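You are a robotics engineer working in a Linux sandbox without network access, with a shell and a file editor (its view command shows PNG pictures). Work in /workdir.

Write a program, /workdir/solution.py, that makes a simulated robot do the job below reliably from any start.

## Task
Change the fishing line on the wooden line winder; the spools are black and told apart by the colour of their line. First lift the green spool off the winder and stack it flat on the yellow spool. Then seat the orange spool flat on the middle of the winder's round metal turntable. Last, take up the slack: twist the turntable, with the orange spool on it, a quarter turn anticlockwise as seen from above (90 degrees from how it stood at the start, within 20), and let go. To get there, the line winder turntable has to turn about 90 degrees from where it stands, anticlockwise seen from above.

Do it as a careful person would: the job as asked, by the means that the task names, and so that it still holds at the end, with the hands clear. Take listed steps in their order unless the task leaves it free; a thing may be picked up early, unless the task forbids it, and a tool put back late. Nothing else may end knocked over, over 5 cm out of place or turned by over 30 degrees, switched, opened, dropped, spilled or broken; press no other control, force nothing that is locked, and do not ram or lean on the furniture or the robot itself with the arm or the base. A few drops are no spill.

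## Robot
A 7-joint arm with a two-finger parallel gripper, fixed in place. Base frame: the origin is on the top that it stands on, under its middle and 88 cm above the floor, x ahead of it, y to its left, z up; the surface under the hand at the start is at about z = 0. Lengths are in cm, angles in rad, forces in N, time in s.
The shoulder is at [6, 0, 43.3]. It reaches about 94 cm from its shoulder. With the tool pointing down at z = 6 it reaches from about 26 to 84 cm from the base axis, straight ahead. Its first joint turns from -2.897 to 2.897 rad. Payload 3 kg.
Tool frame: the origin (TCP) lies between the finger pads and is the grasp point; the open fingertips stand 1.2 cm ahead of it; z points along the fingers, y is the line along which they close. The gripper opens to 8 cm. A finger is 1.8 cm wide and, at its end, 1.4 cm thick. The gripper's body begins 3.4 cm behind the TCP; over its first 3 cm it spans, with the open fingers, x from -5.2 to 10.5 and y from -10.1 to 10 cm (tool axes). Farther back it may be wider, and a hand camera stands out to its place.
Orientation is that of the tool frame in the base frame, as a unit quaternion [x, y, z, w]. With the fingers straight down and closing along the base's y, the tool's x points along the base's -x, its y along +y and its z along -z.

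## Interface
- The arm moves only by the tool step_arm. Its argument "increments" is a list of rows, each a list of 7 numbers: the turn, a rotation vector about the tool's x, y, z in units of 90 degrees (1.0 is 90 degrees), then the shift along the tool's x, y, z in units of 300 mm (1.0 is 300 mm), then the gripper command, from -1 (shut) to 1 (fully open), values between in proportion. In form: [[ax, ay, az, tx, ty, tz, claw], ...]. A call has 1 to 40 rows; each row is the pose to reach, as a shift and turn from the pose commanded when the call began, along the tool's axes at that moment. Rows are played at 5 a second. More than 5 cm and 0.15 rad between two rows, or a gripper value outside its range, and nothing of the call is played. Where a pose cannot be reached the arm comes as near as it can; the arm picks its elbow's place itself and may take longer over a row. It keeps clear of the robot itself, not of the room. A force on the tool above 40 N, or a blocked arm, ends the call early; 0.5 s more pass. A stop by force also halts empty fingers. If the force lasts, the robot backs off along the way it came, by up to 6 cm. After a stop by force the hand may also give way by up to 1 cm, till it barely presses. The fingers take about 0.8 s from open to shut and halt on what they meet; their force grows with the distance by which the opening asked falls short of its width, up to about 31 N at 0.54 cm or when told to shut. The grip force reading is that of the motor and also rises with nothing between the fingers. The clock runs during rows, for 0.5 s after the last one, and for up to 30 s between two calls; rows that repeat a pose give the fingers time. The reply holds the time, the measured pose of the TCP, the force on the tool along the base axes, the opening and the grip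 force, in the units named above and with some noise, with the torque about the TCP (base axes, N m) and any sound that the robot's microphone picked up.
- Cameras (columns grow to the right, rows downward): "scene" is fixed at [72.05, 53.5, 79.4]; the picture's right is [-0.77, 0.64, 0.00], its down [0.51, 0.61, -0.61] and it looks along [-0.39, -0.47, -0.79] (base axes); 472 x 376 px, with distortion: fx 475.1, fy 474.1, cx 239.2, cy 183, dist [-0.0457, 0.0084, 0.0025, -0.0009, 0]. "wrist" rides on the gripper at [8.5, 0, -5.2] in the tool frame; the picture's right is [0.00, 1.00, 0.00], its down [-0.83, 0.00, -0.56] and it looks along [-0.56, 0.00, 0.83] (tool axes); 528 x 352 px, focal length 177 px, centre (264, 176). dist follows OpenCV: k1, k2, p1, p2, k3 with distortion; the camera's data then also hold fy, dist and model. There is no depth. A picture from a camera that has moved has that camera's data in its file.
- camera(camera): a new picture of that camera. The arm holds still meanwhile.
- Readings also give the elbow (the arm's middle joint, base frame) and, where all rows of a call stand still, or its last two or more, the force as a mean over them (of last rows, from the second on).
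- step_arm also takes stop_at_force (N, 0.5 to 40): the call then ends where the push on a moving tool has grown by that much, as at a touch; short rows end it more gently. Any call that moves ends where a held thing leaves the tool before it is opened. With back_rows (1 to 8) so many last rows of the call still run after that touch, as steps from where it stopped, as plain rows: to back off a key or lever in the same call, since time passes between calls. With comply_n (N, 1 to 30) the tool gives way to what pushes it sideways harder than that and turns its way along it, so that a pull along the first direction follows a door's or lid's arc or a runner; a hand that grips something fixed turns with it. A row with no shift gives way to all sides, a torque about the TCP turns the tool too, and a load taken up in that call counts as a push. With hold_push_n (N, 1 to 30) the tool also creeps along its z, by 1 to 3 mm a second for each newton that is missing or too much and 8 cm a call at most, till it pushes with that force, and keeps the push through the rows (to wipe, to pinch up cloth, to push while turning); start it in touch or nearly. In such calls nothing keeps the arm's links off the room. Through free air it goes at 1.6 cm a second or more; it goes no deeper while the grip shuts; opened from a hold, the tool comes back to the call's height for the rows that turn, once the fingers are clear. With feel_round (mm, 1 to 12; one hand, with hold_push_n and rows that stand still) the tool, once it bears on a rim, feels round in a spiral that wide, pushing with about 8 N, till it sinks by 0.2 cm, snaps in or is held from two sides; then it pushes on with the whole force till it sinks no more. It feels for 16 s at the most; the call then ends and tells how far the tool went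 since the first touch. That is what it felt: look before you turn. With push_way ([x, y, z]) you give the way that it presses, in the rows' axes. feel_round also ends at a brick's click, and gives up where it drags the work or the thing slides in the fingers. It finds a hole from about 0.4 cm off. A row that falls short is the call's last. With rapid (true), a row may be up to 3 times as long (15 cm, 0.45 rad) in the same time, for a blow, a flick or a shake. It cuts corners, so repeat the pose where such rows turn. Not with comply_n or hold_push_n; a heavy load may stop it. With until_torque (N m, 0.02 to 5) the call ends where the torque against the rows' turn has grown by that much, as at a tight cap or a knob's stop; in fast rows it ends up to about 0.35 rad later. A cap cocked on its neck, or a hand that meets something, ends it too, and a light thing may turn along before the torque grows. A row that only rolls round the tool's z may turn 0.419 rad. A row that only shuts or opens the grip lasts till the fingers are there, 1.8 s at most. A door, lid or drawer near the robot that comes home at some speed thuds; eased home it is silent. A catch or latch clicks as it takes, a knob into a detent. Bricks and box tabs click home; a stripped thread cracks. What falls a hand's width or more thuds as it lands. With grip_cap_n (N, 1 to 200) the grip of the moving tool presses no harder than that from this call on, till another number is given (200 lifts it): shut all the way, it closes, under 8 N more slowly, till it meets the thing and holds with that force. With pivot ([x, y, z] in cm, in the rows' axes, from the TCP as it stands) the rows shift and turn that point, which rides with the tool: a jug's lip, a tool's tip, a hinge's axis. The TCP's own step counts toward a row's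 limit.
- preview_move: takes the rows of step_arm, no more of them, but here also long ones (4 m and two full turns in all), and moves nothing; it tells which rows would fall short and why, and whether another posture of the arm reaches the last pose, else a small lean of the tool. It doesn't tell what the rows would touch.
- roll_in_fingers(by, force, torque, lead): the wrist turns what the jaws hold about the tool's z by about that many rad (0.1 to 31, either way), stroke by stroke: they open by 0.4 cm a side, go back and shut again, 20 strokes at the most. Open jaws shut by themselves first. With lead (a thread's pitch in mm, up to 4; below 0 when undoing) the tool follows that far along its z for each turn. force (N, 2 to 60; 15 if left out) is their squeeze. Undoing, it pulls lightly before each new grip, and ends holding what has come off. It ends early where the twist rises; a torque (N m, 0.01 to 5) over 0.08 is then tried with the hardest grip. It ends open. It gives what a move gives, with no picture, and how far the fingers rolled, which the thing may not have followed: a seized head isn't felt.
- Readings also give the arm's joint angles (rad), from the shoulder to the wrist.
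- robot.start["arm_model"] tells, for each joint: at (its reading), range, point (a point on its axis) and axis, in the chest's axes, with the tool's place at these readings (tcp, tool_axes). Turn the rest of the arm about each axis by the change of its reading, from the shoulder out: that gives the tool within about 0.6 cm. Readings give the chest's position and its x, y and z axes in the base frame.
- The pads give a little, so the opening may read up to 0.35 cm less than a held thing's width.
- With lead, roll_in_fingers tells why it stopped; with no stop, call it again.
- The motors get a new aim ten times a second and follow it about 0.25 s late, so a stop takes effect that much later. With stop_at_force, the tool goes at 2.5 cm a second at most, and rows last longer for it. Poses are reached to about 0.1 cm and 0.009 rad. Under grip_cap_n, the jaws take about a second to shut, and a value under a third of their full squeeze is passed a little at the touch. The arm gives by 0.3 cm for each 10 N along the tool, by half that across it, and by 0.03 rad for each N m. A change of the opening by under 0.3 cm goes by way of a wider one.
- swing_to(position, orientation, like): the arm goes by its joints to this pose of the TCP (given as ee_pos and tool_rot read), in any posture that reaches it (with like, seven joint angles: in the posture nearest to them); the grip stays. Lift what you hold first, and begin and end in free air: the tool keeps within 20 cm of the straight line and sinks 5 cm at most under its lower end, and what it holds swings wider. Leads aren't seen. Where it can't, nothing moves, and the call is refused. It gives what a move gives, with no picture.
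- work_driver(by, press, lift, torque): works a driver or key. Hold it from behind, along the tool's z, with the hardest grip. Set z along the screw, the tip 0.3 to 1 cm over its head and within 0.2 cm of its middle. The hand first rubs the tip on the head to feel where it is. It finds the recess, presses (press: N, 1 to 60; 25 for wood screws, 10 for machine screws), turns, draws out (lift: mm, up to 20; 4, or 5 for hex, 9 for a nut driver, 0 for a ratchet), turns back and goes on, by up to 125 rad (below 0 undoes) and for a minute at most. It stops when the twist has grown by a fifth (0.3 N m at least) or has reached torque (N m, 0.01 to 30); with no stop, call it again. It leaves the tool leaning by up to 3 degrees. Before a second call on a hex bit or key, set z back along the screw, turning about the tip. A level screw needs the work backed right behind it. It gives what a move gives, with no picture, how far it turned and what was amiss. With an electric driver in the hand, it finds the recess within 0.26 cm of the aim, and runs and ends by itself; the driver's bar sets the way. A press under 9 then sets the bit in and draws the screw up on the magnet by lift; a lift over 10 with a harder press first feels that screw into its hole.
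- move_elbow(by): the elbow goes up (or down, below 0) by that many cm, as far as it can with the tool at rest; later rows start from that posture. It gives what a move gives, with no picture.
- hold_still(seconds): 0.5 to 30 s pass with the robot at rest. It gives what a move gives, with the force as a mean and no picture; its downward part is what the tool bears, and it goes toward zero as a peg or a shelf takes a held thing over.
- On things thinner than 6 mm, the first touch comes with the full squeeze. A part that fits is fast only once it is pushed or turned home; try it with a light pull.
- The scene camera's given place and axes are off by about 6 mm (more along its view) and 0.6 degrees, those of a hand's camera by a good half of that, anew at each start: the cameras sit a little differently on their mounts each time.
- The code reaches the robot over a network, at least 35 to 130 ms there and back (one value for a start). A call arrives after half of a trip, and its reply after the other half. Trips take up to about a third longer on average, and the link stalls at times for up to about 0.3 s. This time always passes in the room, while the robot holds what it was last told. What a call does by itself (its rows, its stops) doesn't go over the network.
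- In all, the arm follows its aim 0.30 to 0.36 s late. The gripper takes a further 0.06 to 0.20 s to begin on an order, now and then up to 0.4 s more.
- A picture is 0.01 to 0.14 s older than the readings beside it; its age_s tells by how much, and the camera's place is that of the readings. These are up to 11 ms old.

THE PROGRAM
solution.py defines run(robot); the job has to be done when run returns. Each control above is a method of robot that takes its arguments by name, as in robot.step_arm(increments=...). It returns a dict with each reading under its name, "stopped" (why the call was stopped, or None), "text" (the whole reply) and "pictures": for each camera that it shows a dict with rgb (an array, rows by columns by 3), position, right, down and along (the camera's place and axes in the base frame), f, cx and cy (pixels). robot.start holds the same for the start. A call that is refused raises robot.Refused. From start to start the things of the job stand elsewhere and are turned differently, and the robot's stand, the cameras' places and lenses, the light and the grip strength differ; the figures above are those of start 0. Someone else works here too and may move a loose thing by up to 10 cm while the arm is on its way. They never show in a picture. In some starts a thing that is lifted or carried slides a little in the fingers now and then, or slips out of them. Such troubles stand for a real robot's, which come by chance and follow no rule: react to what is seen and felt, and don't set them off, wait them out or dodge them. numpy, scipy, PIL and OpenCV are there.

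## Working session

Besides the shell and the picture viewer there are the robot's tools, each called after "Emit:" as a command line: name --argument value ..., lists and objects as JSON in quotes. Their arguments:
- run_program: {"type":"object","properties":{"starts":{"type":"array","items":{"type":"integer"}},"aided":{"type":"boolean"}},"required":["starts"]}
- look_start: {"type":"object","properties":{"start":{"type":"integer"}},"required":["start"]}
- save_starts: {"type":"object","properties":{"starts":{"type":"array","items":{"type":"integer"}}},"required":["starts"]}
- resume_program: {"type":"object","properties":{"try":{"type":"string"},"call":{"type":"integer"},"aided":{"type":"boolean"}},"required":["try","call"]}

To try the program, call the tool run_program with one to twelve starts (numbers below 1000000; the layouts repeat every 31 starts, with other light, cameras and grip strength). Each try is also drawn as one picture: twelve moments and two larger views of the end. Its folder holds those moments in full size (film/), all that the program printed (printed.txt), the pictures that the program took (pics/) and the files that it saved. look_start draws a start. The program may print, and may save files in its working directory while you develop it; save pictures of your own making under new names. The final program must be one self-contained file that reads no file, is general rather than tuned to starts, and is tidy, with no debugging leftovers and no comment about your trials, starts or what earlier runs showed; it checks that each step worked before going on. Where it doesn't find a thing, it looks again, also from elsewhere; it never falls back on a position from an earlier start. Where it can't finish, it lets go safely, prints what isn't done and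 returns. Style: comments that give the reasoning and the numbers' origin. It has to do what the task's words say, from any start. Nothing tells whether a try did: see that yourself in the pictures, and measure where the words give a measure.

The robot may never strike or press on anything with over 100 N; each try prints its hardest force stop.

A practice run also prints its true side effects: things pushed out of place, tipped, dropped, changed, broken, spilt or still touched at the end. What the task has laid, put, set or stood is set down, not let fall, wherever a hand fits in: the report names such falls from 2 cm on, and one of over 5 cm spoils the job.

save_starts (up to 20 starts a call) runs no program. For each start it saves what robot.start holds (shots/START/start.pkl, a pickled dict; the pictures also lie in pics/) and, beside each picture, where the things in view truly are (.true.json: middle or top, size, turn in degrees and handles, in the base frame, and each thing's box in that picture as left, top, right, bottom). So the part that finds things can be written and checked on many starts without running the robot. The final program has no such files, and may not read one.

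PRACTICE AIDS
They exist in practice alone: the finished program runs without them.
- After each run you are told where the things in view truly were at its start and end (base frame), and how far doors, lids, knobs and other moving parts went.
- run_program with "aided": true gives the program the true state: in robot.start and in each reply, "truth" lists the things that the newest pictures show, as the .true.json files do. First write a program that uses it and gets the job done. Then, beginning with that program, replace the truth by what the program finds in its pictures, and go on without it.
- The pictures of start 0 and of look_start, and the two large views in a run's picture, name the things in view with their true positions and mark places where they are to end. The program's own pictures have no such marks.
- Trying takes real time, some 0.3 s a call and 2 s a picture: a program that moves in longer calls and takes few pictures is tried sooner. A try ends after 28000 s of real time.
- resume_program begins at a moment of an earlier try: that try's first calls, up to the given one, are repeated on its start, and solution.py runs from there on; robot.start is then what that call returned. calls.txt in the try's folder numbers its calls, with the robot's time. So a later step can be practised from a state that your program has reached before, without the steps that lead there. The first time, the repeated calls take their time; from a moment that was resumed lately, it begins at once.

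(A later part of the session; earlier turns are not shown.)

```bash
cd /workdir; sed -n '1,34p' runs/012_start35/trace.txt | cut -c1-210 | grep -v '^move #[0-9] \|^move #1[0-9] '; echo; cat runs/012_start17/trace.txt | cut -c1-300; echo; for s in 21 28 11; do echo $s; grep -E "^move|elbow" runs/012_start$s/trace.txt | sed -E 's/^move (#[0-9]+).*-> (\([^)]*\)).* (L-?[0-9]+) j5 (\S+) j7 (\S+).*/\1\2\3,\4/' | tr '\n' ' ' | sed -E 's/\.[0-9] / /g' | cut -c1-1500; echo; done
```

```text
move #21 t27 (41.3 19.8 24.0 139) -> (41.3 19.8 24.0 139) w8.02 F[-1 -1  0] L1 j5 0.0 j7 1.2 
move #23 t28 (39.4 17.6 24.0 139) -> (39.4 17.6 24.0 139) w8.02 F[0 0 0] L1 j5 0.1 j7 1.1 
move #25 t29 (38.4 20.4 24.0 139) -> (38.3 20.4 23.9 139) w8.02 F[0 0 1] L1 j5 0.1 j7 1.2 
survey seat [53.9 10.8  2.3] along 234 {'orange': [45.8, 33.0, 2.4], 'yellow': [21.9, 16.1, 2.4], 'green': [54.5, 7.2, 2.4]}
move #28 t35 (43.2 19.9 15.0 119) -> (43.4 19.8 15.0 118) w8.02 F[-1  0  0] L-3 j5 -0.3 j7 1.7 
move #30 t45 (43.4 19.8 15.0 118) (53.5 8.9 15.0 119) (53.5 8.9 8.0 119) -> (53.5 9.0 8.0 119) w8.02 F[1 0 0] L-2 j5 -0.3 j7 1.4 stop_at_force
NOTE the forearm leant on something, up to 39 N
move [[[52.6, 7.7, 8.0, 2.9]], 3.5] raised Blocked('stopped in row 6: the arm was blocked (forearm on something outside); the commanded pose is now the measured one')
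measure_turntable [] raised Blocked('stopped in row 6: the arm was blocked (forearm on something outside); the commanded pose is now the measured one')
NOTE the forearm leant on something, up to 10 N
move #35 t50 (53.0 12.6 8.0 119) -> (53.0 12.6 8.1 119) w8.02 F[0 1 0] L-3 j5 -0.2 j7 1.5 
move #38 t52 (52.0 11.4 8.0 164) -> (52.0 11.3 7.9 164) w8.02 F[0 0 0] L-5 j5 -0.5 j7 0.9 
NOTE the forearm leant on something, up to 40 N
move [[[52.2, 9.9, 8.0, 3.6]], 3.5] raised Blocked('stopped in row 5: the arm was blocked (forearm on something outside); the commanded pose is now the measured one')
measure_turntable [] raised Blocked('stopped in row 5: the arm was blocked (forearm on something outside); the commanded pose is now the measured one')
NOTE the forearm leant on something, up to 22 N
move #43 t58 (52.4 12.0 8.1 179) (53.0 12.6 8.0 119) -> (53.0 12.4 7.9 118) w8.02 F[ 0 -1  1] L-2 j5 -0.2 j7 1.5 
move #46 t60 (52.0 11.4 8.0 164) -> (52.2 11.4 8.1 163) w8.02 F[0 0 0] L-6 j5 -0.5 j7 0.9 
NOTE the forearm leant on something, up to 40 N
move [[[52.2, 9.9, 8.0, 3.6]], 3.5] raised Blocked('stopped in row 4: the arm was blocked (forearm on something outside); the commanded pose is now the measured one')
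measure_turntable [] raised Blocked('stopped in row 4: the arm was blocked (forearm on something outside); the commanded pose is now the measured one')
NOTE the forearm leant on something, up to 26 N
move [[[52.4, 12.1, 8.1, 3.1], [53.0, 12.6, 8.0, 2.1]], 3.5] raised Blocked('stopped in row 2: the arm was blocked; the commanded pose is now the measured one')
measure_turntable [] raised Blocked('stopped in row 2: the arm was blocked; the commanded pose is now the measured one')

reaches NO (10.0 43.8 27.9 180) would fall short: row 3, 4 (row 3: the arm would meet the robot's body; short by 3.3 cm and 0.0 rad; another p
move #2 t2 (-29.7 47.5 27.9 180) -> (-29.7 47.5 27.9 180) w8.00 F[1 0 0] L20 j5 1.0 j7 1.6 
swing
survey [] raised Refused('it found no way there; nothing moved')

21
#2(53 17 29 180)L-0,-0 #3(53 17 24 339)L-2,-0 #5(54 20 24 339)L-2,-0 #7(56 17 24 339)L-2,-0 #9(53 17 24 269)L-1,-0 #11(56 17 23 269)L-1,-0 #13(55 14 24 269)L-0,-0 #15(53 17 24 200)L0,0 #17(54 14 23 199)L0,0 #19(51 15 24 199)L0,0 #21(53 17 23 130)L1,0 #23(51 15 23 129)L1,0 #25(50 18 24 129)L1,0 #28(56 24 15 107)L3,0 #30(63 14 8 106)L3,0 #33(62 14 8 152)L0,0 #36(62 12 7 196)L-3,-0 #39(67 10 12 132)L2,0 #43(62 13 8 172)L-1,-0 #45(64 13 4 172)L-1,-0 #47(64 13 6 172)L-1,-0 #50(55 24 6 172)L-1,-0 #52(40 18 6 128)L1,0 #54(40 18 6 128)L1,0 #55(40 18 4 128)L1,0 #57(39 20 8 128)L2,0 #60(39 20 8 128)L2,0 #64(59 26 8 128)L4,0 #69(52 31 15 128)L4,0 #73(54 30 8 128)L4,0 #75(56 29 2 128)L4,0 #77(56 29 6 128)L4,0 #80(55 24 6 222)L-3,-0 #82(64 13 6 223)L-3,-0 #84(64 13 6 222)L-3,-0 #85(64 13 4 222)L-3,-0 #87(62 12 8 223)L-3,-0 #90(64 11 8 262)L-6,-0 #94(64 11 8 262)L-6,-0 #98(62 13 8 173)L0,0 #100(64 13 4 173)L0,0 #103(64 13 4 187)L-1,-0 #105(64 13 4 202)L-2,-0 #107(64 13 4 218)L-3,-0 #109(64 13 4 232)L-4,-0 #111(64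 13 4 247)L-5,-0 #113(64 13 4 263)L-6,-0 #115(64 13 4 263)L-6,-0 #117(64 11 8 262)L-6,-0 #121(64 11 8 262)L-6,-0 #125(55 24 14 263)L-7,-0 #127(38 20 8 139)L-3,-0 #131(39 20 8 128)L-2,-0 #134(39 20 24 128)L1,0 

28
#2(42 15 26 180)L-1,-0 #3(42 15 24 342)L-1,-0 #5(43 18 24 342)L-0,-0 #7(46 16 24 342)L0,0 #9(42 15 23 273)L-1,-0 #11(46 15 24 272)L0,0 #13(44 12 24 272)L-1,-0 #15(42 15 24 202)L-0,-0 #17(44 12 24 203)L-1,-0 #19(41 13 23 202)L-0,-0 #21(42 15 23 132)L0,0 #23(40 13 24 132)L-0,-0 #25(39 16 24 132)L0,-0 #28(51 20 15 111)L0,0 #30(60 11 7 111)L1,0 #33(58 10 8 155)L-2,-0 #36(58 9 8 201)L-5,-0 #39(64 6 13 135)L-1,-0 #43(58 9 8 180)L-4,-0 #45(60 9 4 180)L-3,-0 #47(60 9 6 180)L-4,-0 #50(51 20 6 180)L-3,-0 #52(22 13 6 359)L-14,-2 #56(22 14 6 359)L-14,-2 #58(22 13 6 359)L-14,-2 #59(22 14 4 359)L-15,-2 #61(24 13 8 359)L-11,-2 #64(24 13 8 359)L-12,-2 #70(47 26 7 359)L-10,-0 #72(46 26 2 359)L-9,-1 #74(46 26 6 359)L-10,-0 #77(51 20 6 230)L-1,-0 #79(60 10 6 230)L-2,-0 #81(60 10 6 230)L-1,-0 #82(60 9 4 230)L-1,-0 #84(59 8 7 230)L-2,-0 #87(58 9 7 180)L2,0 #91(58 9 8 179)L2,0 #95(58 10 8 170)L3,0 #97(60 9 4 170)L3,0 #100(60 9 4 185)L1,0 #102(60 9 4 200)L0,0 #104(60 9 4 215)L-1,-0 #106(60 9 4 230)L-2,-0 #108(60 9 4 244)L-3,-0 #110(60 9 4 260)L-4,-0 #112(60 9 4 260)L-4,-0 #114(60 7 8 260)L-5,-0 #118(58 9 8 180)L1,0 #122(51 20 15 180)L1,0 #126(24 13 8 360)L-13,-2 #129(34 21 24 360)L6,0 

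11
#2(45 14 32 180)L-4,-0 #3(45 14 24 340)L0,0 #5(46 17 24 339)L2,0 #7(48 15 24 340)L3,0 #9(45 14 23 270)L0,0 #11(48 14 24 270)L4,0 #13(47 12 23 270)L2,0 #15(45 14 24 200)L0,0 #17(46 12 24 200)L1,0 #19(43 12 23 200)L-4,-0 #21(45 14 24 130)L0,0 #23(43 12 24 130)L-4,-0 #25(43 15 24 130)L-3,-0 #28(52 20 15 106)L11,0 #30(59 10 8 106)L12,0 #33(58 9 8 152)L10,0 #36(58 8 8 197)L6,0 #39(63 5 12 132)L10,0 #43(58 9 8 178)L8,0 #45(60 8 4 178)L7,0 #47(60 8 6 178)L8,0 #50(52 21 6 178)L7,0 #52(29 9 6 162)L-7,0 #56(29 10 6 162)L-6,0 #58(29 10 6 162)L-7,0 #59(29 10 5 162)L-8,0 #61(27 10 8 162)L-6,0 #64(27 10 7 162)L-7,0 #68(27 11 8 162)L-7,0 #74(47 27 7 162)L8,0 #78(47 27 8 162)L8,0 #80(49 27 2 162)L8,0 #82(49 27 6 162)L9,0 #85(52 21 6 220)L5,0 #87(61 10 6 220)L5,0 #89(60 10 6 220)L5,0 #90(60 10 5 220)L5,0 #92(59 8 8 220)L5,0 #95(60 8 7 270)L1,0 #99(60 8 8 271)L1,0 #103(58 10 8 180)L7,0 #105(60 10 4 180)L7,0 #108(60 10 4 195)L6,0 #110(60 10 4 210)L5,0 #112(60 10 4 225)L3,0 #114(60 10 4 240)L2,0 #116(60 10 4 255)L1,0 #118(60 10 4 270)L-0,-0 #120(60 10 4 274)L-0,-0 #122(60 10 4 274)L-0,-0 #124(60 8 8 274)L-0,-0 #128(60 8 8 270)L-0,-0 #132(52 21 15 271)L-1,-0 #135(27 10 7 163)L-4,0 #139(38 16 24 163)L-4,-0 
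```

View /workdir/runs/012_start35/film.png

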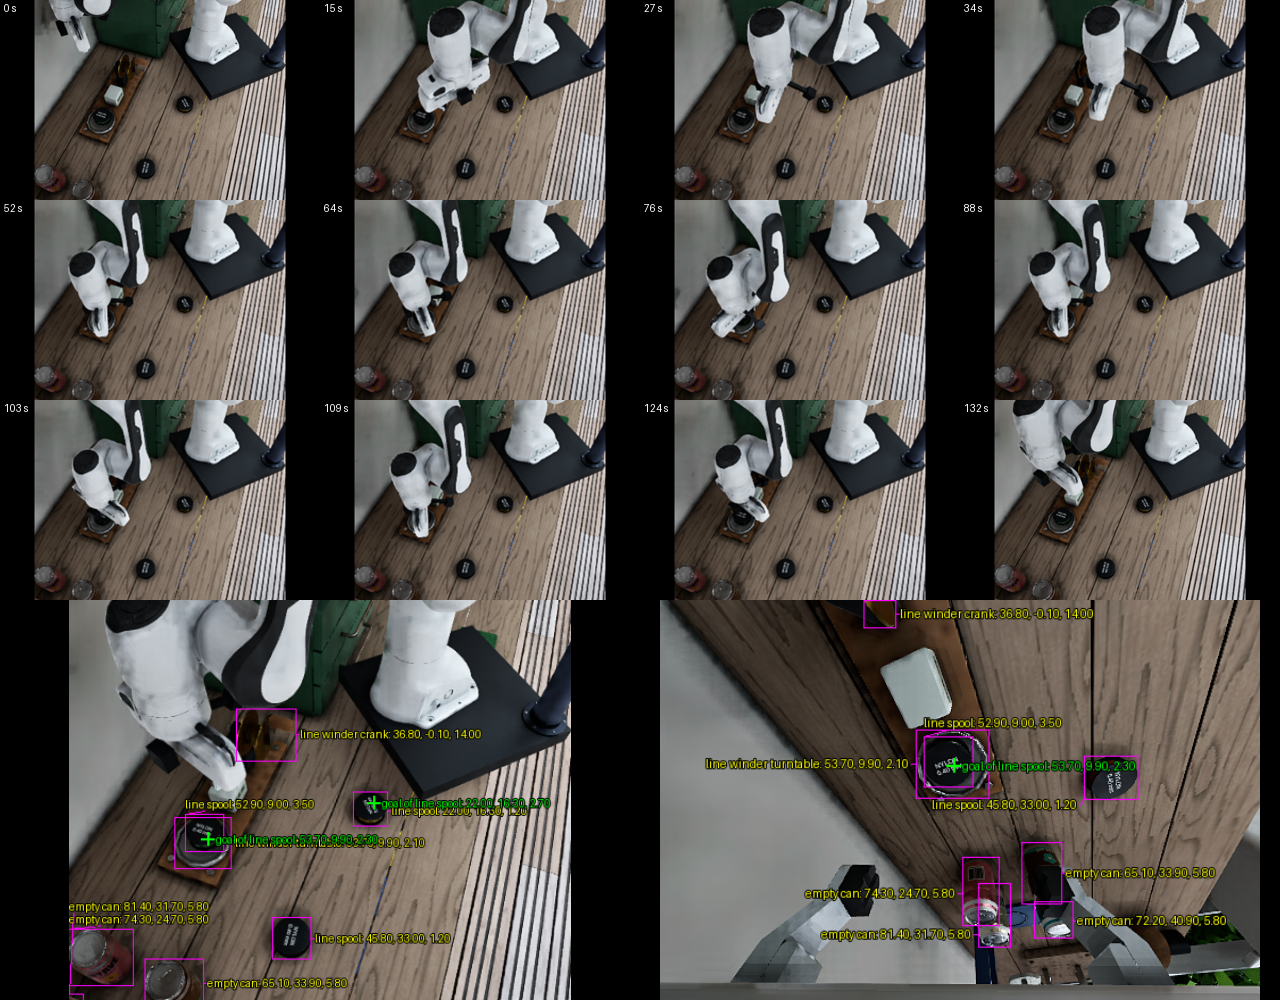

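```bash
cd /workdir && ls && cat build.sh && wc -l src/*.py && cat src/p2_arm.py
```

```text
build.sh
pics
runs
shots
solution.py
src
start0
tmp
#!/bin/bash
cd /workdir
cat src/p1_vision.py src/p2_arm.py src/p3_job.py > src/main.py
if [ "$1" = final ]; then cp src/main.py solution.py; else cat src/main.py src/dev_tail.py > solution.py; fi
python -c "import ast;ast.parse(open('solution.py').read())" && wc -l solution.py
   58 src/dev_tail.py
  934 src/main.py
  325 src/p1_vision.py
  161 src/p2_arm.py
  448 src/p3_job.py
 1926 total


# ------------------------------------------------------------------------------------ moving
# The fingers always point down, so a pose is (x, y, z, side); side is the direction in which the
# wrist camera stands out from the hand.

SHOULDER = np.array([6.0, 0.0])
# Sides that the last joint allows, counted from the direction shoulder to hand.
SIDES = np.radians(np.arange(90, 331, 10))
OPEN, SHUT = 1.0, -1.0

# The pads take a spool this far below its top; on the turntable that leaves the fingertips
# (1.2 below the TCP) 0.35 above the rim.
GRIP_DEPTH = 0.35
# A carried spool clears the rim and a spool on the bench even when it has slid to the fingertips,
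# and has less than 5 cm to fall if it slips out.
CARRY_Z = 6.6
# For a close look: fingertips 2 cm above a stack, and set back so that the line shows under the flange.
HOVER_Z, HOVER_BACK = 8.0, 2.0
# Fingertips above a drinks can (11.5) and above the winder's reel (20).
OVER_CANS_Z, OVER_REEL_Z = 15.0, 24.0
# A gap this wide between the hand and a thing needs no more care.
WIDE_GAP = 3.5


class Slipped(Exception):
    """The spool has left the fingers."""


class Blocked(Exception):
    """A move could not be made as planned; another way may do."""


class Stuck(Exception):
    """The job cannot go on."""


def pose(point, z, side):
    return np.array([point[0], point[1], z, side], float)


def azimuth(point):
    return np.arctan2(point[1] - SHOULDER[1], point[0] - SHOULDER[0])


def unwound(side, point):
    """The same side, within one turn from the direction shoulder to point, as the last joint counts it."""
    return azimuth(point) + (side - azimuth(point)) % (2 * np.pi)


def in_the_open(at, z):
    """The pose at height z, and far enough from the shoulder for the hand to turn freely."""
    return pose(np.r_[SHOULDER, 0] + max(apart(at, SHOULDER), 36) * heading(azimuth(at)), z, at[3])


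def steps(start, waypoints, step, turn):
    """Poses along straight legs through the waypoints, at most step cm and turn rad apart."""
    poses = [start]
    for goal in waypoints:
        change = goal - poses[-1]
        count = int(max(1, np.ceil(np.linalg.norm(change[:3]) / step), np.ceil(abs(change[3]) / turn)))
        poses += list(poses[-1] + change * np.arange(1, count + 1)[:, None] / count)
    return np.array(poses[1:])


def outline(xs, ys, top):
    """Points 1.5 cm apart round a rectangle, as obstacles that reach from the bench up to top."""
    corners = [pose((xs[i], ys[j]), top, 0) for i, j in ((0, 0), (1, 0), (1, 1), (0, 1))]
    return steps(corners[-1], corners, 1.5, 1)[:, :3]


def crowding(obstacles, poses, holding):
    """For each pose, 0 where the hand has wide gaps all round and 1 or more where a part of it touches."""
    # Each part's back, front and half width in tool axes, and its underside above the TCP:
    # fingertips, fingers, body, camera, and a spool that has slid down a little.
    jaw = SPOOL_R if holding else 4.0
    parts = [(-1, 1, jaw + 1.5, -1.2), (-1.2, 1.2, jaw + 2.7, 1.0), (-5.2, 3.5, 10.1, 3.4), (0, 10.8, 3, 3.4)]
    if holding:
        parts.append((-SPOOL_R, SPOOL_R, SPOOL_R, GRIP_DEPTH - SPOOL_H - 0.5))
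    obstacles = obstacles[cKDTree(poses[:, :2]).query(obstacles[:, :2])[0] < 16]
    dx, dy = obstacles[:, 0] - poses[:, :1], obstacles[:, 1] - poses[:, 1:2]
    cos, sin = np.cos(poses[:, 3:]), np.sin(poses[:, 3:])
    x, y = dx * cos + dy * sin, np.abs(dy * cos - dx * sin)
    total = 0
    for back, front, half, underside in parts:
        beside = np.hypot(x - np.clip(x, back, front), np.maximum(y - half, 0))
        above = 2.5 * (poses[:, 2:3] + underside - obstacles[:, 2])  # heights are known better than places
        total = total + (1 - np.maximum(beside, above).min(1, initial=WIDE_GAP) / WIDE_GAP) ** 3
    return total


class Arm:
    def __init__(self, robot):
        self.robot = robot
        self.grip = OPEN
        self.camera_shift = np.zeros(3)
        self.read(robot.start)

    def read(self, reply):
        tcp = np.array(reply["ee_pos"], float)
        self.tool = Rotation.from_quat(reply["tool_rot"])
        self.width, self.elbow = reply["gripper_width"], np.array(reply["elbow"])
        x, y, _ = self.tool.apply((1, 0, 0))
        self.pose = np.r_[tcp, unwound(np.arctan2(y, x), tcp)]

    def rows(self, poses):
        tools = Rotation.from_rotvec((poses[:, 3:] - np.pi) * UP) * Rotation.from_quat((0, 1, 0, 0))
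        turns = (self.tool.inv() * tools).as_rotvec() / (np.pi / 2)
        shifts = self.tool.inv().apply(poses[:, :3] - self.pose[:3]) / 30
        return np.c_[turns, shifts, np.full(len(poses), self.grip)].tolist()

    def reaches(self, waypoints):
        rows = self.rows(steps(self.pose, waypoints, 15, 1.0))
        return len(rows) <= 40 and "every row is in reach" in self.robot.preview_move(increments=rows)["text"]

    def move(self, waypoints, step=3.0, turn=0.13, **options):
        """Goes through the waypoints. True where the touch asked for by stop_at_force ended the move."""
        poses = steps(self.pose, [*waypoints, waypoints[-1]], step, turn)
        holding = self.grip == SHUT and self.holds_spool()
        for first in range(0, len(poses), 40):
            reply = self.robot.step_arm(increments=self.rows(poses[first:first + 40]), **options)
            self.read(reply)
            if holding and self.width < SPOOL_R:
                raise Slipped
            if reply["stopped"] and "as much as was asked" in reply["stopped"]:
                return True
            if reply["stopped"]:
                raise Blocked(reply["stopped"])
        if np.linalg.norm((self.pose - poses[-1]) * (1, 1, 1, 10)) > 1.5:
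            raise Blocked("the arm fell short of its aim")
        return False

    def swing_to(self, point):
        """Goes by the joints to an upright posture with the camera on the robot's side of the hand."""
        turn = azimuth(point)
        tool = Rotation.from_rotvec(turn * UP) * Rotation.from_quat((0, 1, 0, 0))
        self.read(self.robot.swing_to(position=list(point), orientation=list(tool.as_quat()),
                                      like=[turn, 0, 0, 2.4, 0, 0.7, 0]))

    def lean(self):
        """How far the elbow stands to the left of the line from the shoulder to the hand."""
        return (self.elbow[:2] - SHOULDER) @ heading(azimuth(self.pose) + np.pi / 2)[:2]

    def raise_elbow(self):
        self.read(self.robot.move_elbow(by=15))

    def to_height(self, z, **options):
        return self.move([pose(self.pose, z, self.pose[3])], **options)

    def set_grip(self, grip):
        self.grip = grip
        self.read(self.robot.step_arm(increments=[[0, 0, 0, 0, 0, 0, grip]] * 3))

    def holds_spool(self):
        """The opening reads up to 0.35 cm less than what the pads hold."""
        return -0.7 < self.width - 2 * SPOOL_R < 0.4

    def view(self):
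        view = View(self.robot.camera(camera="wrist")["pictures"]["wrist"], self.tool.apply(self.camera_shift))
        view.hide_hand(self.pose[:3], self.tool, self.width)
        return view
```

```bash
cd /workdir && cat src/p3_job.py
```

```text
# ----------------------------------------------------------------------------------- the job

# Support (see fit_spool) needed to believe a spool where it was last seen, and anywhere else.
CONFIRMS, DISCOVERS = 0.15, 0.28
# A spool counts as centred within this; that near the middle it can only lie flat.
CENTRED = 0.5
QUARTER_TURN, TURN_TOLERANCE = np.pi / 2, np.radians(10)  # half of what the task allows


def raised(top):
    return top[2] > np.mean(LEVELS)


def hover(top, side):
    return pose(top + HOVER_BACK * heading(side), HOVER_Z, side)


def way_down(top, side):
    """From the close look to fingertips just above the spool, then straight down round it."""
    return [hover(top, side), pose(top, top[2] + 2.0, side), pose(top, top[2] - GRIP_DEPTH, side)]


class LineChange:
    def __init__(self, robot):
        self.robot = robot
        self.arm = Arm(robot)
        self.spools = {}      # colour -> place where it was last seen
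        self.hints = []       # places of spools whose colour didn't show
        self.held = None      # colour of the spool in the fingers
        self.bumps = []       # poses that the hand was aiming for when it met something
        self.fixed = outline((-22.5, 14.5), (-13.5, 20.5), 10.0)  # the plate that the arm stands on
        self.seat = None      # middle of the turntable's dish
        self.along = None     # direction from there to the reel
        self.rim_phase = None
        self.turn = 0.0       # how far the turntable has turned

    # Finding things

    def scene_hints(self, picture):
        """The three likeliest spools in a scene picture; good to about 2 cm, so only places to look at."""
        view, hints = View(picture), []
        for top in spool_candidates(view, SHOULDER, 80, 0.5):
            if all(apart(top, other) > 2 * SPOOL_R for other in hints):
                hints.append(top)
        return hints[:3]

    def survey(self):
        """Looks all round from above the spools, for the winder and for what stands in the hand's way."""
        arm = self.arm
        scene = self.robot.start["pictures"]["scene"]
        self.hints = self.scene_hints(scene)
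        eye, along = np.array(scene["position"]), np.array(scene["along"])
        places = ([np.mean(self.hints, 0)] if self.hints else []) + self.hints + [eye - along * eye[2] / along[2]]
        for place in places:
            height = max(arm.pose[2], OVER_REEL_Z)
            stand = in_the_open(pose(place, height, arm.pose[3]), height)
            route = [pose(arm.pose, height, arm.pose[3]), stand]
            if arm.reaches(route):
                arm.move(route)
            else:  # from a twisted posture; a swing may sink by 5 cm
                arm.move(route[:1])
                arm.swing_to(at_height(stand, OVER_REEL_Z + 6))
            triples = [self.stereo_views(stand, azimuth(stand) + side) for side in np.radians((320, 250, 180, 110))]
            place, self.along, likeness = find_winder([views[0] for views in triples], stand, 40)
            if likeness > 0.6:  # the winder gives 0.7 to 1
                self.seat = at_height(place, SEAT_Z)
                self.map_obstacles(np.vstack([stereo_points(views) for views in triples]))
                for views in triples:
                    self.recognise(views[0])
                return
        raise Stuck("the winder was not found")

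    def stereo_views(self, stand, side):
        """Three views 3 cm apart: enough to tell a can's distance to about 1 cm."""
        views = []
        for shift in (np.zeros(3), 3 * heading(side + np.pi / 2), 3 * heading(side + np.pi / 6)):
            self.arm.move([pose(stand[:3] + shift, OVER_REEL_Z, side)])
            views.append(self.arm.view())
        return views

    def map_obstacles(self, points):
        # Board, counter, and reel with its crank; then the wall and the cabinet behind the winder,
        # which are too plain for stereo.
        winder = np.vstack([outline((-6.3, 31), (-5.5, 5.5), BOARD_Z), outline((7.3, 13.5), (-3.3, 1.4), 6.0),
                            outline((14, 25), (-11.5, 4), 20.0), outline((-40, 40), (14, 15), 60.0),
                            outline((38, 60), (-14, 14), 30.0)])
        origin = at_height(self.seat, 0)
        # Of the stereo points, those well above a spool, off the winder and not alone are tall things.
        local = turned(points - origin, -self.along)
        on_winder = (np.abs(local[:, 0] - 12) < 20) & (np.abs(local[:, 1]) < 7)
        tall = points[(points[:, 2] > 4.5) & (points[:, 2] < OVER_REEL_Z) & ~on_winder]
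        tall = tall[cKDTree(tall).query_ball_point(tall, 2.0, return_length=True) >= 4]
        tall[:, 2] = np.maximum(tall[:, 2], 12.0)  # the top may not have shown; a can is 11.5 high
        self.fixed = np.vstack([self.fixed, origin + turned(winder, self.along), np.unique(np.round(tall), axis=0)])

    def recognise(self, view, guesses=None):
        """Notes the spools that a wrist view shows, and returns their colours."""
        if guesses is None:
            guesses = [top for colour, top in self.spools.items() if colour != self.held]
            guesses += spool_candidates(view, self.arm.pose, 30, 0.25)[:10]
        best = {}
        for guess in guesses:
            top, support, measured = locate_spool(view, guess)
            colour = line_colour(view, top)
            bases = [self.seat] + [place for other, place in self.spools.items()
                                   if other not in (colour, self.held) and not raised(place)]
            if raised(top) and not measured and apart(top, bases).min() > 2.5:  # it would float in the air
                continue
            known = colour in self.spools and apart(top, self.spools[colour]) < 2.5
            if colour is None:
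                if support > DISCOVERS and all(apart(top, hint) > SPOOL_R for hint in self.hints):
                    self.hints.insert(0, top)
            elif colour != self.held and support > max(CONFIRMS if known else DISCOVERS, best.get(colour, (0,))[0]):
                best[colour] = support, top
        self.spools.update({colour: top for colour, (_, top) in best.items()})
        return set(best)

    def look(self):
        """Takes a wrist picture and notes the spools in it: held, lying about, or under another."""
        view = self.arm.view()
        if self.held:
            gripped = self.arm.pose[:3] + GRIP_DEPTH * UP
            top, support = fit_spool(view, gripped - 0.3 * UP, 1.2, 0.9)
            self.spools[self.held] = top if support > CONFIRMS else gripped
            view.hide_spool(self.spools[self.held])
        seen = self.recognise(view)
        for top in [self.spools[colour] for colour in seen]:
            if raised(top) and apart(top, self.seat) > RIM_R:
                view.hide_spool(top)
                seen |= self.recognise(view, [at_height(top, SPOOL_H)])
        return seen

    def search(self, colour):
        """Looks for a spool at the places hinted at, then in widening rings round where it was."""
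        last = self.spools.pop(colour, self.seat + 22 * heading(self.along - np.pi / 2))
        self.hints = self.scene_hints(self.robot.camera(camera="scene")["pictures"]["scene"]) + self.hints
        rings, tried = [last, *(last + 10 * ring(6)), *(last + 22 * ring(10))], []
        for _ in range(24):
            taken = tried + [top for other, top in self.spools.items() if other != self.held]
            hints = [hint for hint in self.hints if all(apart(hint, other) > 4 for other in taken)]
            if not hints and not rings:
                break
            tried.append(hints[0] if hints else rings.pop(0))
            if self.visit(tried[-1]) and colour in self.look():
                return
        raise Stuck(f"the {colour} spool was not found")

    def visit(self, place):
        """Brings a place into view from the side, if the hand can stand there freely."""
        def standpoint(side):
            if self.held:  # beside the place, so that the held spool doesn't hide it
                return [pose(place + 7 * heading(side + np.pi / 2), CARRY_Z, side)]
            return [pose(place + 5 * heading(side), OVER_CANS_Z, side)]
        x, y, _ = turned(place - self.seat, -self.along)
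        if y > 8 or x > 36 or not 20 < apart(place, (0, 0)) < 80:  # behind the winder, or out of reach
            return False
        try:
            self.travel(standpoint(self.best_side(place, standpoint, 0.3))[0])
        except Blocked:
            return False
        return True

    def approach(self, colour, twist=0.0):
        """Hovers by a spool till a look finds it at rest where the look before did; returns its place.

        The side is chosen so that the hand can go down, and then turn by twist.
        """
        for _ in range(10):
            if colour not in self.spools:
                self.search(colour)
            top = self.spools[colour]

            def grasp(side):
                poses = way_down(top, side)
                return [*poses, *steps(poses[-1], [poses[-1] + (0, 0, 0, twist)], 1, 0.3)]
            self.travel(hover(top, self.best_side(top, grasp)))
            if colour not in self.look():
                self.search(colour)
            elif np.linalg.norm(self.spools[colour] - top) < 0.3:
                return self.spools[colour]
        raise Blocked(f"the {colour} spool could not be seen at rest")

    # Getting about

    def obstacles(self, goal):
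        """All that is in the way but the spools at the goal. A carried spool is kept from over the others."""
        margin = (1.1 if self.held else 0.0) * UP
        return np.vstack([self.fixed] + [top + margin + SPOOL_R * ring(12) for colour, top in self.spools.items()
                                         if colour != self.held and apart(top, goal) > 4])

    def best_side(self, place, poses_at, limit=np.inf):
        """The side whose poses are in reach and have most room; the least turning decides between equals."""
        now, obstacles, options = self.arm.pose, self.obstacles(place), []
        for side in [now[3], *(azimuth(place) + SIDES)]:
            poses = np.array(poses_at(side))
            turns = poses[:, 3] - azimuth(place)
            crowded = crowding(obstacles, poses, self.held).max()
            bumped = sum(np.linalg.norm((poses - bump) * (1, 1, 1, 5), axis=1).min() < 2.5 for bump in self.bumps)
            if SIDES[0] - 0.1 < turns.min() and turns.max() < SIDES[-1] + 0.1 and crowded < limit:
                options.append((20 * crowded + 10 * bumped + abs(side - now[3]), side, list(poses)))
        for _, side, poses in sorted(options, key=lambda option: option[0]):
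            detour = [in_the_open(now, now[2]), in_the_open(poses[0], poses[0][2])]
            if self.arm.reaches(poses) or self.arm.reaches(detour + poses):
                return side
        raise Blocked("no side of the place is in reach")

    def travel(self, goal):
        """Moves to a pose; to or from the turntable, by way of a stop in front of it.

        For a long move the arm swings its elbow ahead of time, which at the turntable could bring
        the forearm against the shelf on the wall.
        """
        arm = self.arm
        leaving, entering = (apart(end, self.seat) < 7 for end in (arm.pose, goal))
        if leaving != entering:
            front = self.seat + turned((-1, -14, 0), self.along)
            wall_side = np.sign(np.cos(azimuth(self.seat) - self.along))  # +1 where it is on the arm's left
            self.go(pose(front, CARRY_Z if self.held else OVER_CANS_Z, (goal if entering else arm.pose)[3]))
            if entering and arm.lean() * wall_side > 4:
                arm.raise_elbow()
        self.go(goal)

    def go(self, goal):
        """Takes the best of the straight way, the ways over the top and the ways round by one corner."""
        start, obstacles = self.arm.pose, self.obstacles(goal)
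        middle = (start + goal) / 2
        routes = [[goal]]
        for z in (middle[2], OVER_CANS_Z, OVER_REEL_Z):
            routes.append([pose(start, z, start[3]), pose(goal, z, goal[3]), goal])
            routes.append([in_the_open(start, z), in_the_open(goal, z), goal])
        if np.linalg.norm((goal - start) * (1, 1, 1, 10)) > 3:
            routes += [[pose(corner, middle[2], side), goal] for corner in grid(middle[:3], 16, 4).reshape(-1, 3)
                       for side in (start[3], middle[3], goal[3]) if apart(corner, SHOULDER) > 30]
        unavoidable = crowding(obstacles, np.array([start, goal]), self.held).max()
        options = []
        for route in routes:
            poses = steps(start, route, 2.0, 0.2)
            crowded = crowding(obstacles, poses, self.held)
            lengths = np.linalg.norm(np.diff(np.vstack([start, poses]), axis=0)[:, :2], axis=1)
            # Low down, an empty hand could meet something that the survey missed, so that way counts
            # double; high up, a spool that slips falls far, so that way is the last resort.
            risk = 30 * (poses[:, 2] > CARRY_Z + 1) if self.held else poses[:, 2] < OVER_CANS_Z - 0.5
            squeeze = np.maximum(crowded - 0.8 * unavoidable, 0).sum()
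            if crowded.max() < max(0.6, unavoidable + 0.1):
                options.append((50 * squeeze + lengths @ (1 + risk) + len(poses), crowded.max(), route))
        for _, crowded, route in sorted(options, key=lambda option: option[0])[:30]:
            if self.arm.reaches(route):
                step = 2.0 if self.held else 3.5
                return self.feel_along(route, step) if crowded > 0.3 else self.arm.move(route, step)
        raise Blocked("there is no clear way")

    def feel_along(self, waypoints, step):
        """A slow move through a tight place. At a touch it backs off and notes the aim as a bad one."""
        start = self.arm.pose
        if self.arm.move(waypoints, step, stop_at_force=5):
            self.bumps.append(waypoints[-1])
            planned = steps(start, waypoints, 0.5, 0.05)
            reached = np.linalg.norm((planned - self.arm.pose) * (1, 1, 1, 10), axis=1).argmin()
            self.arm.move([planned[max(reached - 5, 0)]], step)
            raise Blocked("the hand met something")

    # Handling

    def grasp(self, top):
        arm = self.arm
        self.feel_along(way_down(top, arm.pose[3])[1:], 1.0)
        arm.set_grip(SHUT)
        if not arm.holds_spool():
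            self.let_go()
            raise Blocked("the fingers did not close on the spool")

    def let_go(self):
        """Opens and goes back up to the hover, the way the hand came down."""
        arm = self.arm
        arm.set_grip(OPEN)
        self.held = None
        top = arm.pose[:3] + GRIP_DEPTH * UP
        arm.move([pose(top, min(top[2] + 2.0, HOVER_Z), arm.pose[3]), hover(top, arm.pose[3])], 1.5)

    def pick_up(self, colour, top):
        self.grasp(top)
        self.held = colour
        self.arm.to_height(CARRY_Z, step=1.0)

    def put_on(self, below):
        """Sets the held spool down on the middle of the spool of that colour, or of the turntable for None."""
        arm, offset = self.arm, np.zeros(3)
        if below and below not in self.spools:
            self.search(below)
        for _ in range(8):
            goal = self.spools[below] if below else self.seat
            rest_z = goal[2] + SPOOL_H - GRIP_DEPTH
            side = self.best_side(goal, lambda side: [pose(goal, CARRY_Z, side), pose(goal, rest_z, side)])
            self.travel(pose(goal - offset, CARRY_Z, side))
            seen = self.look()
            offset = self.spools[self.held] - arm.pose[:3]
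            if below and below not in seen:
                self.search(below)
            elif apart(self.spools[self.held], self.spools[below] if below else self.seat) < 0.4:
                break
        else:
            raise Blocked("the spool could not be brought over its place")
        aim = (self.spools[below] if below else self.seat) - offset
        arm.move([pose(aim, CARRY_Z, side)])
        # 0.2 cm a row is 1 cm/s, so that the arm's lag adds little to the 3 N of the touch.
        if not arm.move([pose(aim, rest_z - 0.8, side)], 0.2, stop_at_force=3):
            arm.to_height(CARRY_Z)
            raise Blocked("there was nothing under the spool")
        self.spools[self.held] = at_height(aim + offset, goal[2] + SPOOL_H)
        self.let_go()

    def rim(self, colour, near, slack):
        """fit_rim in a new view, with the spool of that colour on the turntable."""
        view = self.arm.view()
        view.hide_spool(self.spools[colour])
        return fit_rim(view, near, slack)

    # The steps. Each returns True once it has seen that it is done; otherwise it acts and is called again.

    def measure_turntable(self):
        """Calibrates the camera on the green spool, then finds the rim's middle and how it is turned."""
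        arm, sightings = self.arm, []
        arm.camera_shift = np.zeros(3)
        top = at_height(self.spools.pop("green", self.seat), LEVELS[1])
        for side in self.along - np.radians((115, 70, 25)):  # the camera over the free bench
            self.travel(hover(top, unwound(side, top)))
            sightings.append((arm.tool, fit_spool(arm.view(), top, 2.4, 2.1)[0]))
        shift, misfit = mount_shift(sightings, LEVELS[1])
        if misfit > 0.3 or np.linalg.norm(shift) > 2.5:  # the spool was moved meanwhile, or a fit went wrong
            return False
        arm.camera_shift = shift
        top = self.spools["green"] = np.mean([place + tool.apply(shift) for tool, place in sightings], 0)
        # From nearly straight above, the dish's wall doesn't show under the rim and shift its outline.
        side = unwound(self.along - np.pi / 2, top)
        self.go(pose(top - 4.5 * heading(side), 13.0, side))
        centres, supports = self.rim("green", top, 1.8)
        if supports.max() < 0.2:  # the rim gives 0.35 to 0.55
            return False
        self.seat, self.rim_phase = at_height(centres[supports.argmax()], SEAT_Z), RIM_PHASES[supports.argmax()]
        for colour in ("yellow", "orange"):
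            if colour not in self.spools:
                self.search(colour)
        return True

    def stack_green(self):
        if not self.held:
            top = self.approach("green")
            yellow = self.spools.get("yellow")
            if yellow is not None and np.linalg.norm(top - SPOOL_H * UP - yellow) < CENTRED:
                return True
            self.pick_up("green", top)
        self.put_on("yellow")
        return False

    def seat_orange(self):
        if not self.held:
            top = self.approach("orange")
            if np.linalg.norm(top - SPOOL_H * UP - self.seat) < CENTRED:
                return True
            self.pick_up("orange", top)
        self.put_on(None)
        return False

    def twist(self):
        """The turntable is wider than the gripper opens, so it is turned by the spool, pressed down on it."""
        arm, before, wanted = self.arm, self.turn, QUARTER_TURN - self.turn
        if abs(wanted) < TURN_TOLERANCE:
            return True
        if not self.seat_orange():
            return False
        self.grasp(self.approach("orange", wanted))
        first_side, record = arm.pose[3], []
        try:
            while True:
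                angle = arm.pose[3] - first_side
                record.append((angle, self.rim("orange", self.seat, 0.4)[1]))
                self.turn = self.turn_shown(before, record)
                # The rim looks the same every 30 degrees, so it is watched at least every 15.
                stroke = np.clip(QUARTER_TURN - self.turn, -RIM_PITCH / 2, RIM_PITCH / 2)
                if abs(stroke) < 0.07 or abs(angle + stroke) > abs(wanted) + 0.2 or len(record) > 8:
                    break
                arm.move([arm.pose + (0, 0, 0, stroke)], turn=0.06, hold_push_n=8)
        finally:
            arm.to_height(arm.pose[2] + 0.3)  # the arm has given that much under the push
            self.let_go()
        record.append((angle, self.rim("orange", self.seat, 0.4)[1]))
        self.turn = self.turn_shown(before, record)
        return False

    def turn_shown(self, before, record):
        """The turntable's turn that best explains the rim's looks, each noted as (hand's turn, supports).

        It may have begun a little off what was thought, and have lagged behind the hand or,
        where the spool sits off its middle, run ahead.
        """
        begun, share = np.meshgrid(before + np.radians(np.arange(-14, 15)), np.linspace(0, 1.2, 61))
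        support = np.mean([np.interp(self.rim_phase + begun + share * angle, RIM_PHASES, supports, period=RIM_PITCH)
                           for angle, supports in record], 0)
        # Where the pictures leave it open, the plainest account wins: it followed the hand.
        best = (support - 0.02 * np.abs(1 - share) - 0.05 * np.abs(begun - before)).argmax()
        return (begun + share * record[-1][0]).flat[best]

    # The whole

    def persist(self, step):
        for _ in range(10):
            try:
                if step():
                    return
            except Slipped:
                if self.held:
                    self.spools[self.held] = at_height(self.arm.pose, SPOOL_H)
                self.let_go()
            except Blocked as reason:
                print(f"Trying again: {reason}.")
        raise Stuck("it did not work in ten tries")

    def leave(self):
        """Sets down whatever is still held, and takes the hand well clear."""
        if self.held:
            self.arm.to_height(SPOOL_H - GRIP_DEPTH - 0.4, step=0.2, stop_at_force=3)
            self.let_go()
        self.travel(in_the_open(self.arm.pose, max(self.arm.pose[2], OVER_REEL_Z)))


def run(robot):
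    job = LineChange(robot)
    to_do = [("find the winder's turntable", job.measure_turntable),
             ("stack the green spool on the yellow one", job.stack_green),
             ("seat the orange spool on the turntable", job.seat_orange),
             ("turn the turntable a quarter turn", job.twist),
             ("check the orange spool after the turn", job.seat_orange),
             ("check that the stack still stands", job.stack_green)]
    try:
        job.survey()
        while to_do:
            job.persist(to_do[0][1])
            to_do.pop(0)
        print(f"Done; the turntable has turned {np.degrees(job.turn):.0f} degrees.")
    except (Stuck, Blocked, robot.Refused) as reason:
        print(f"Stopped: {reason}. Not done: " + "; ".join(name for name, _ in to_do) + ".")
    try:
        job.leave()
    except (Slipped, Blocked, robot.Refused):
        job.arm.set_grip(OPEN)
        print("The hand could not be taken clear.")
```

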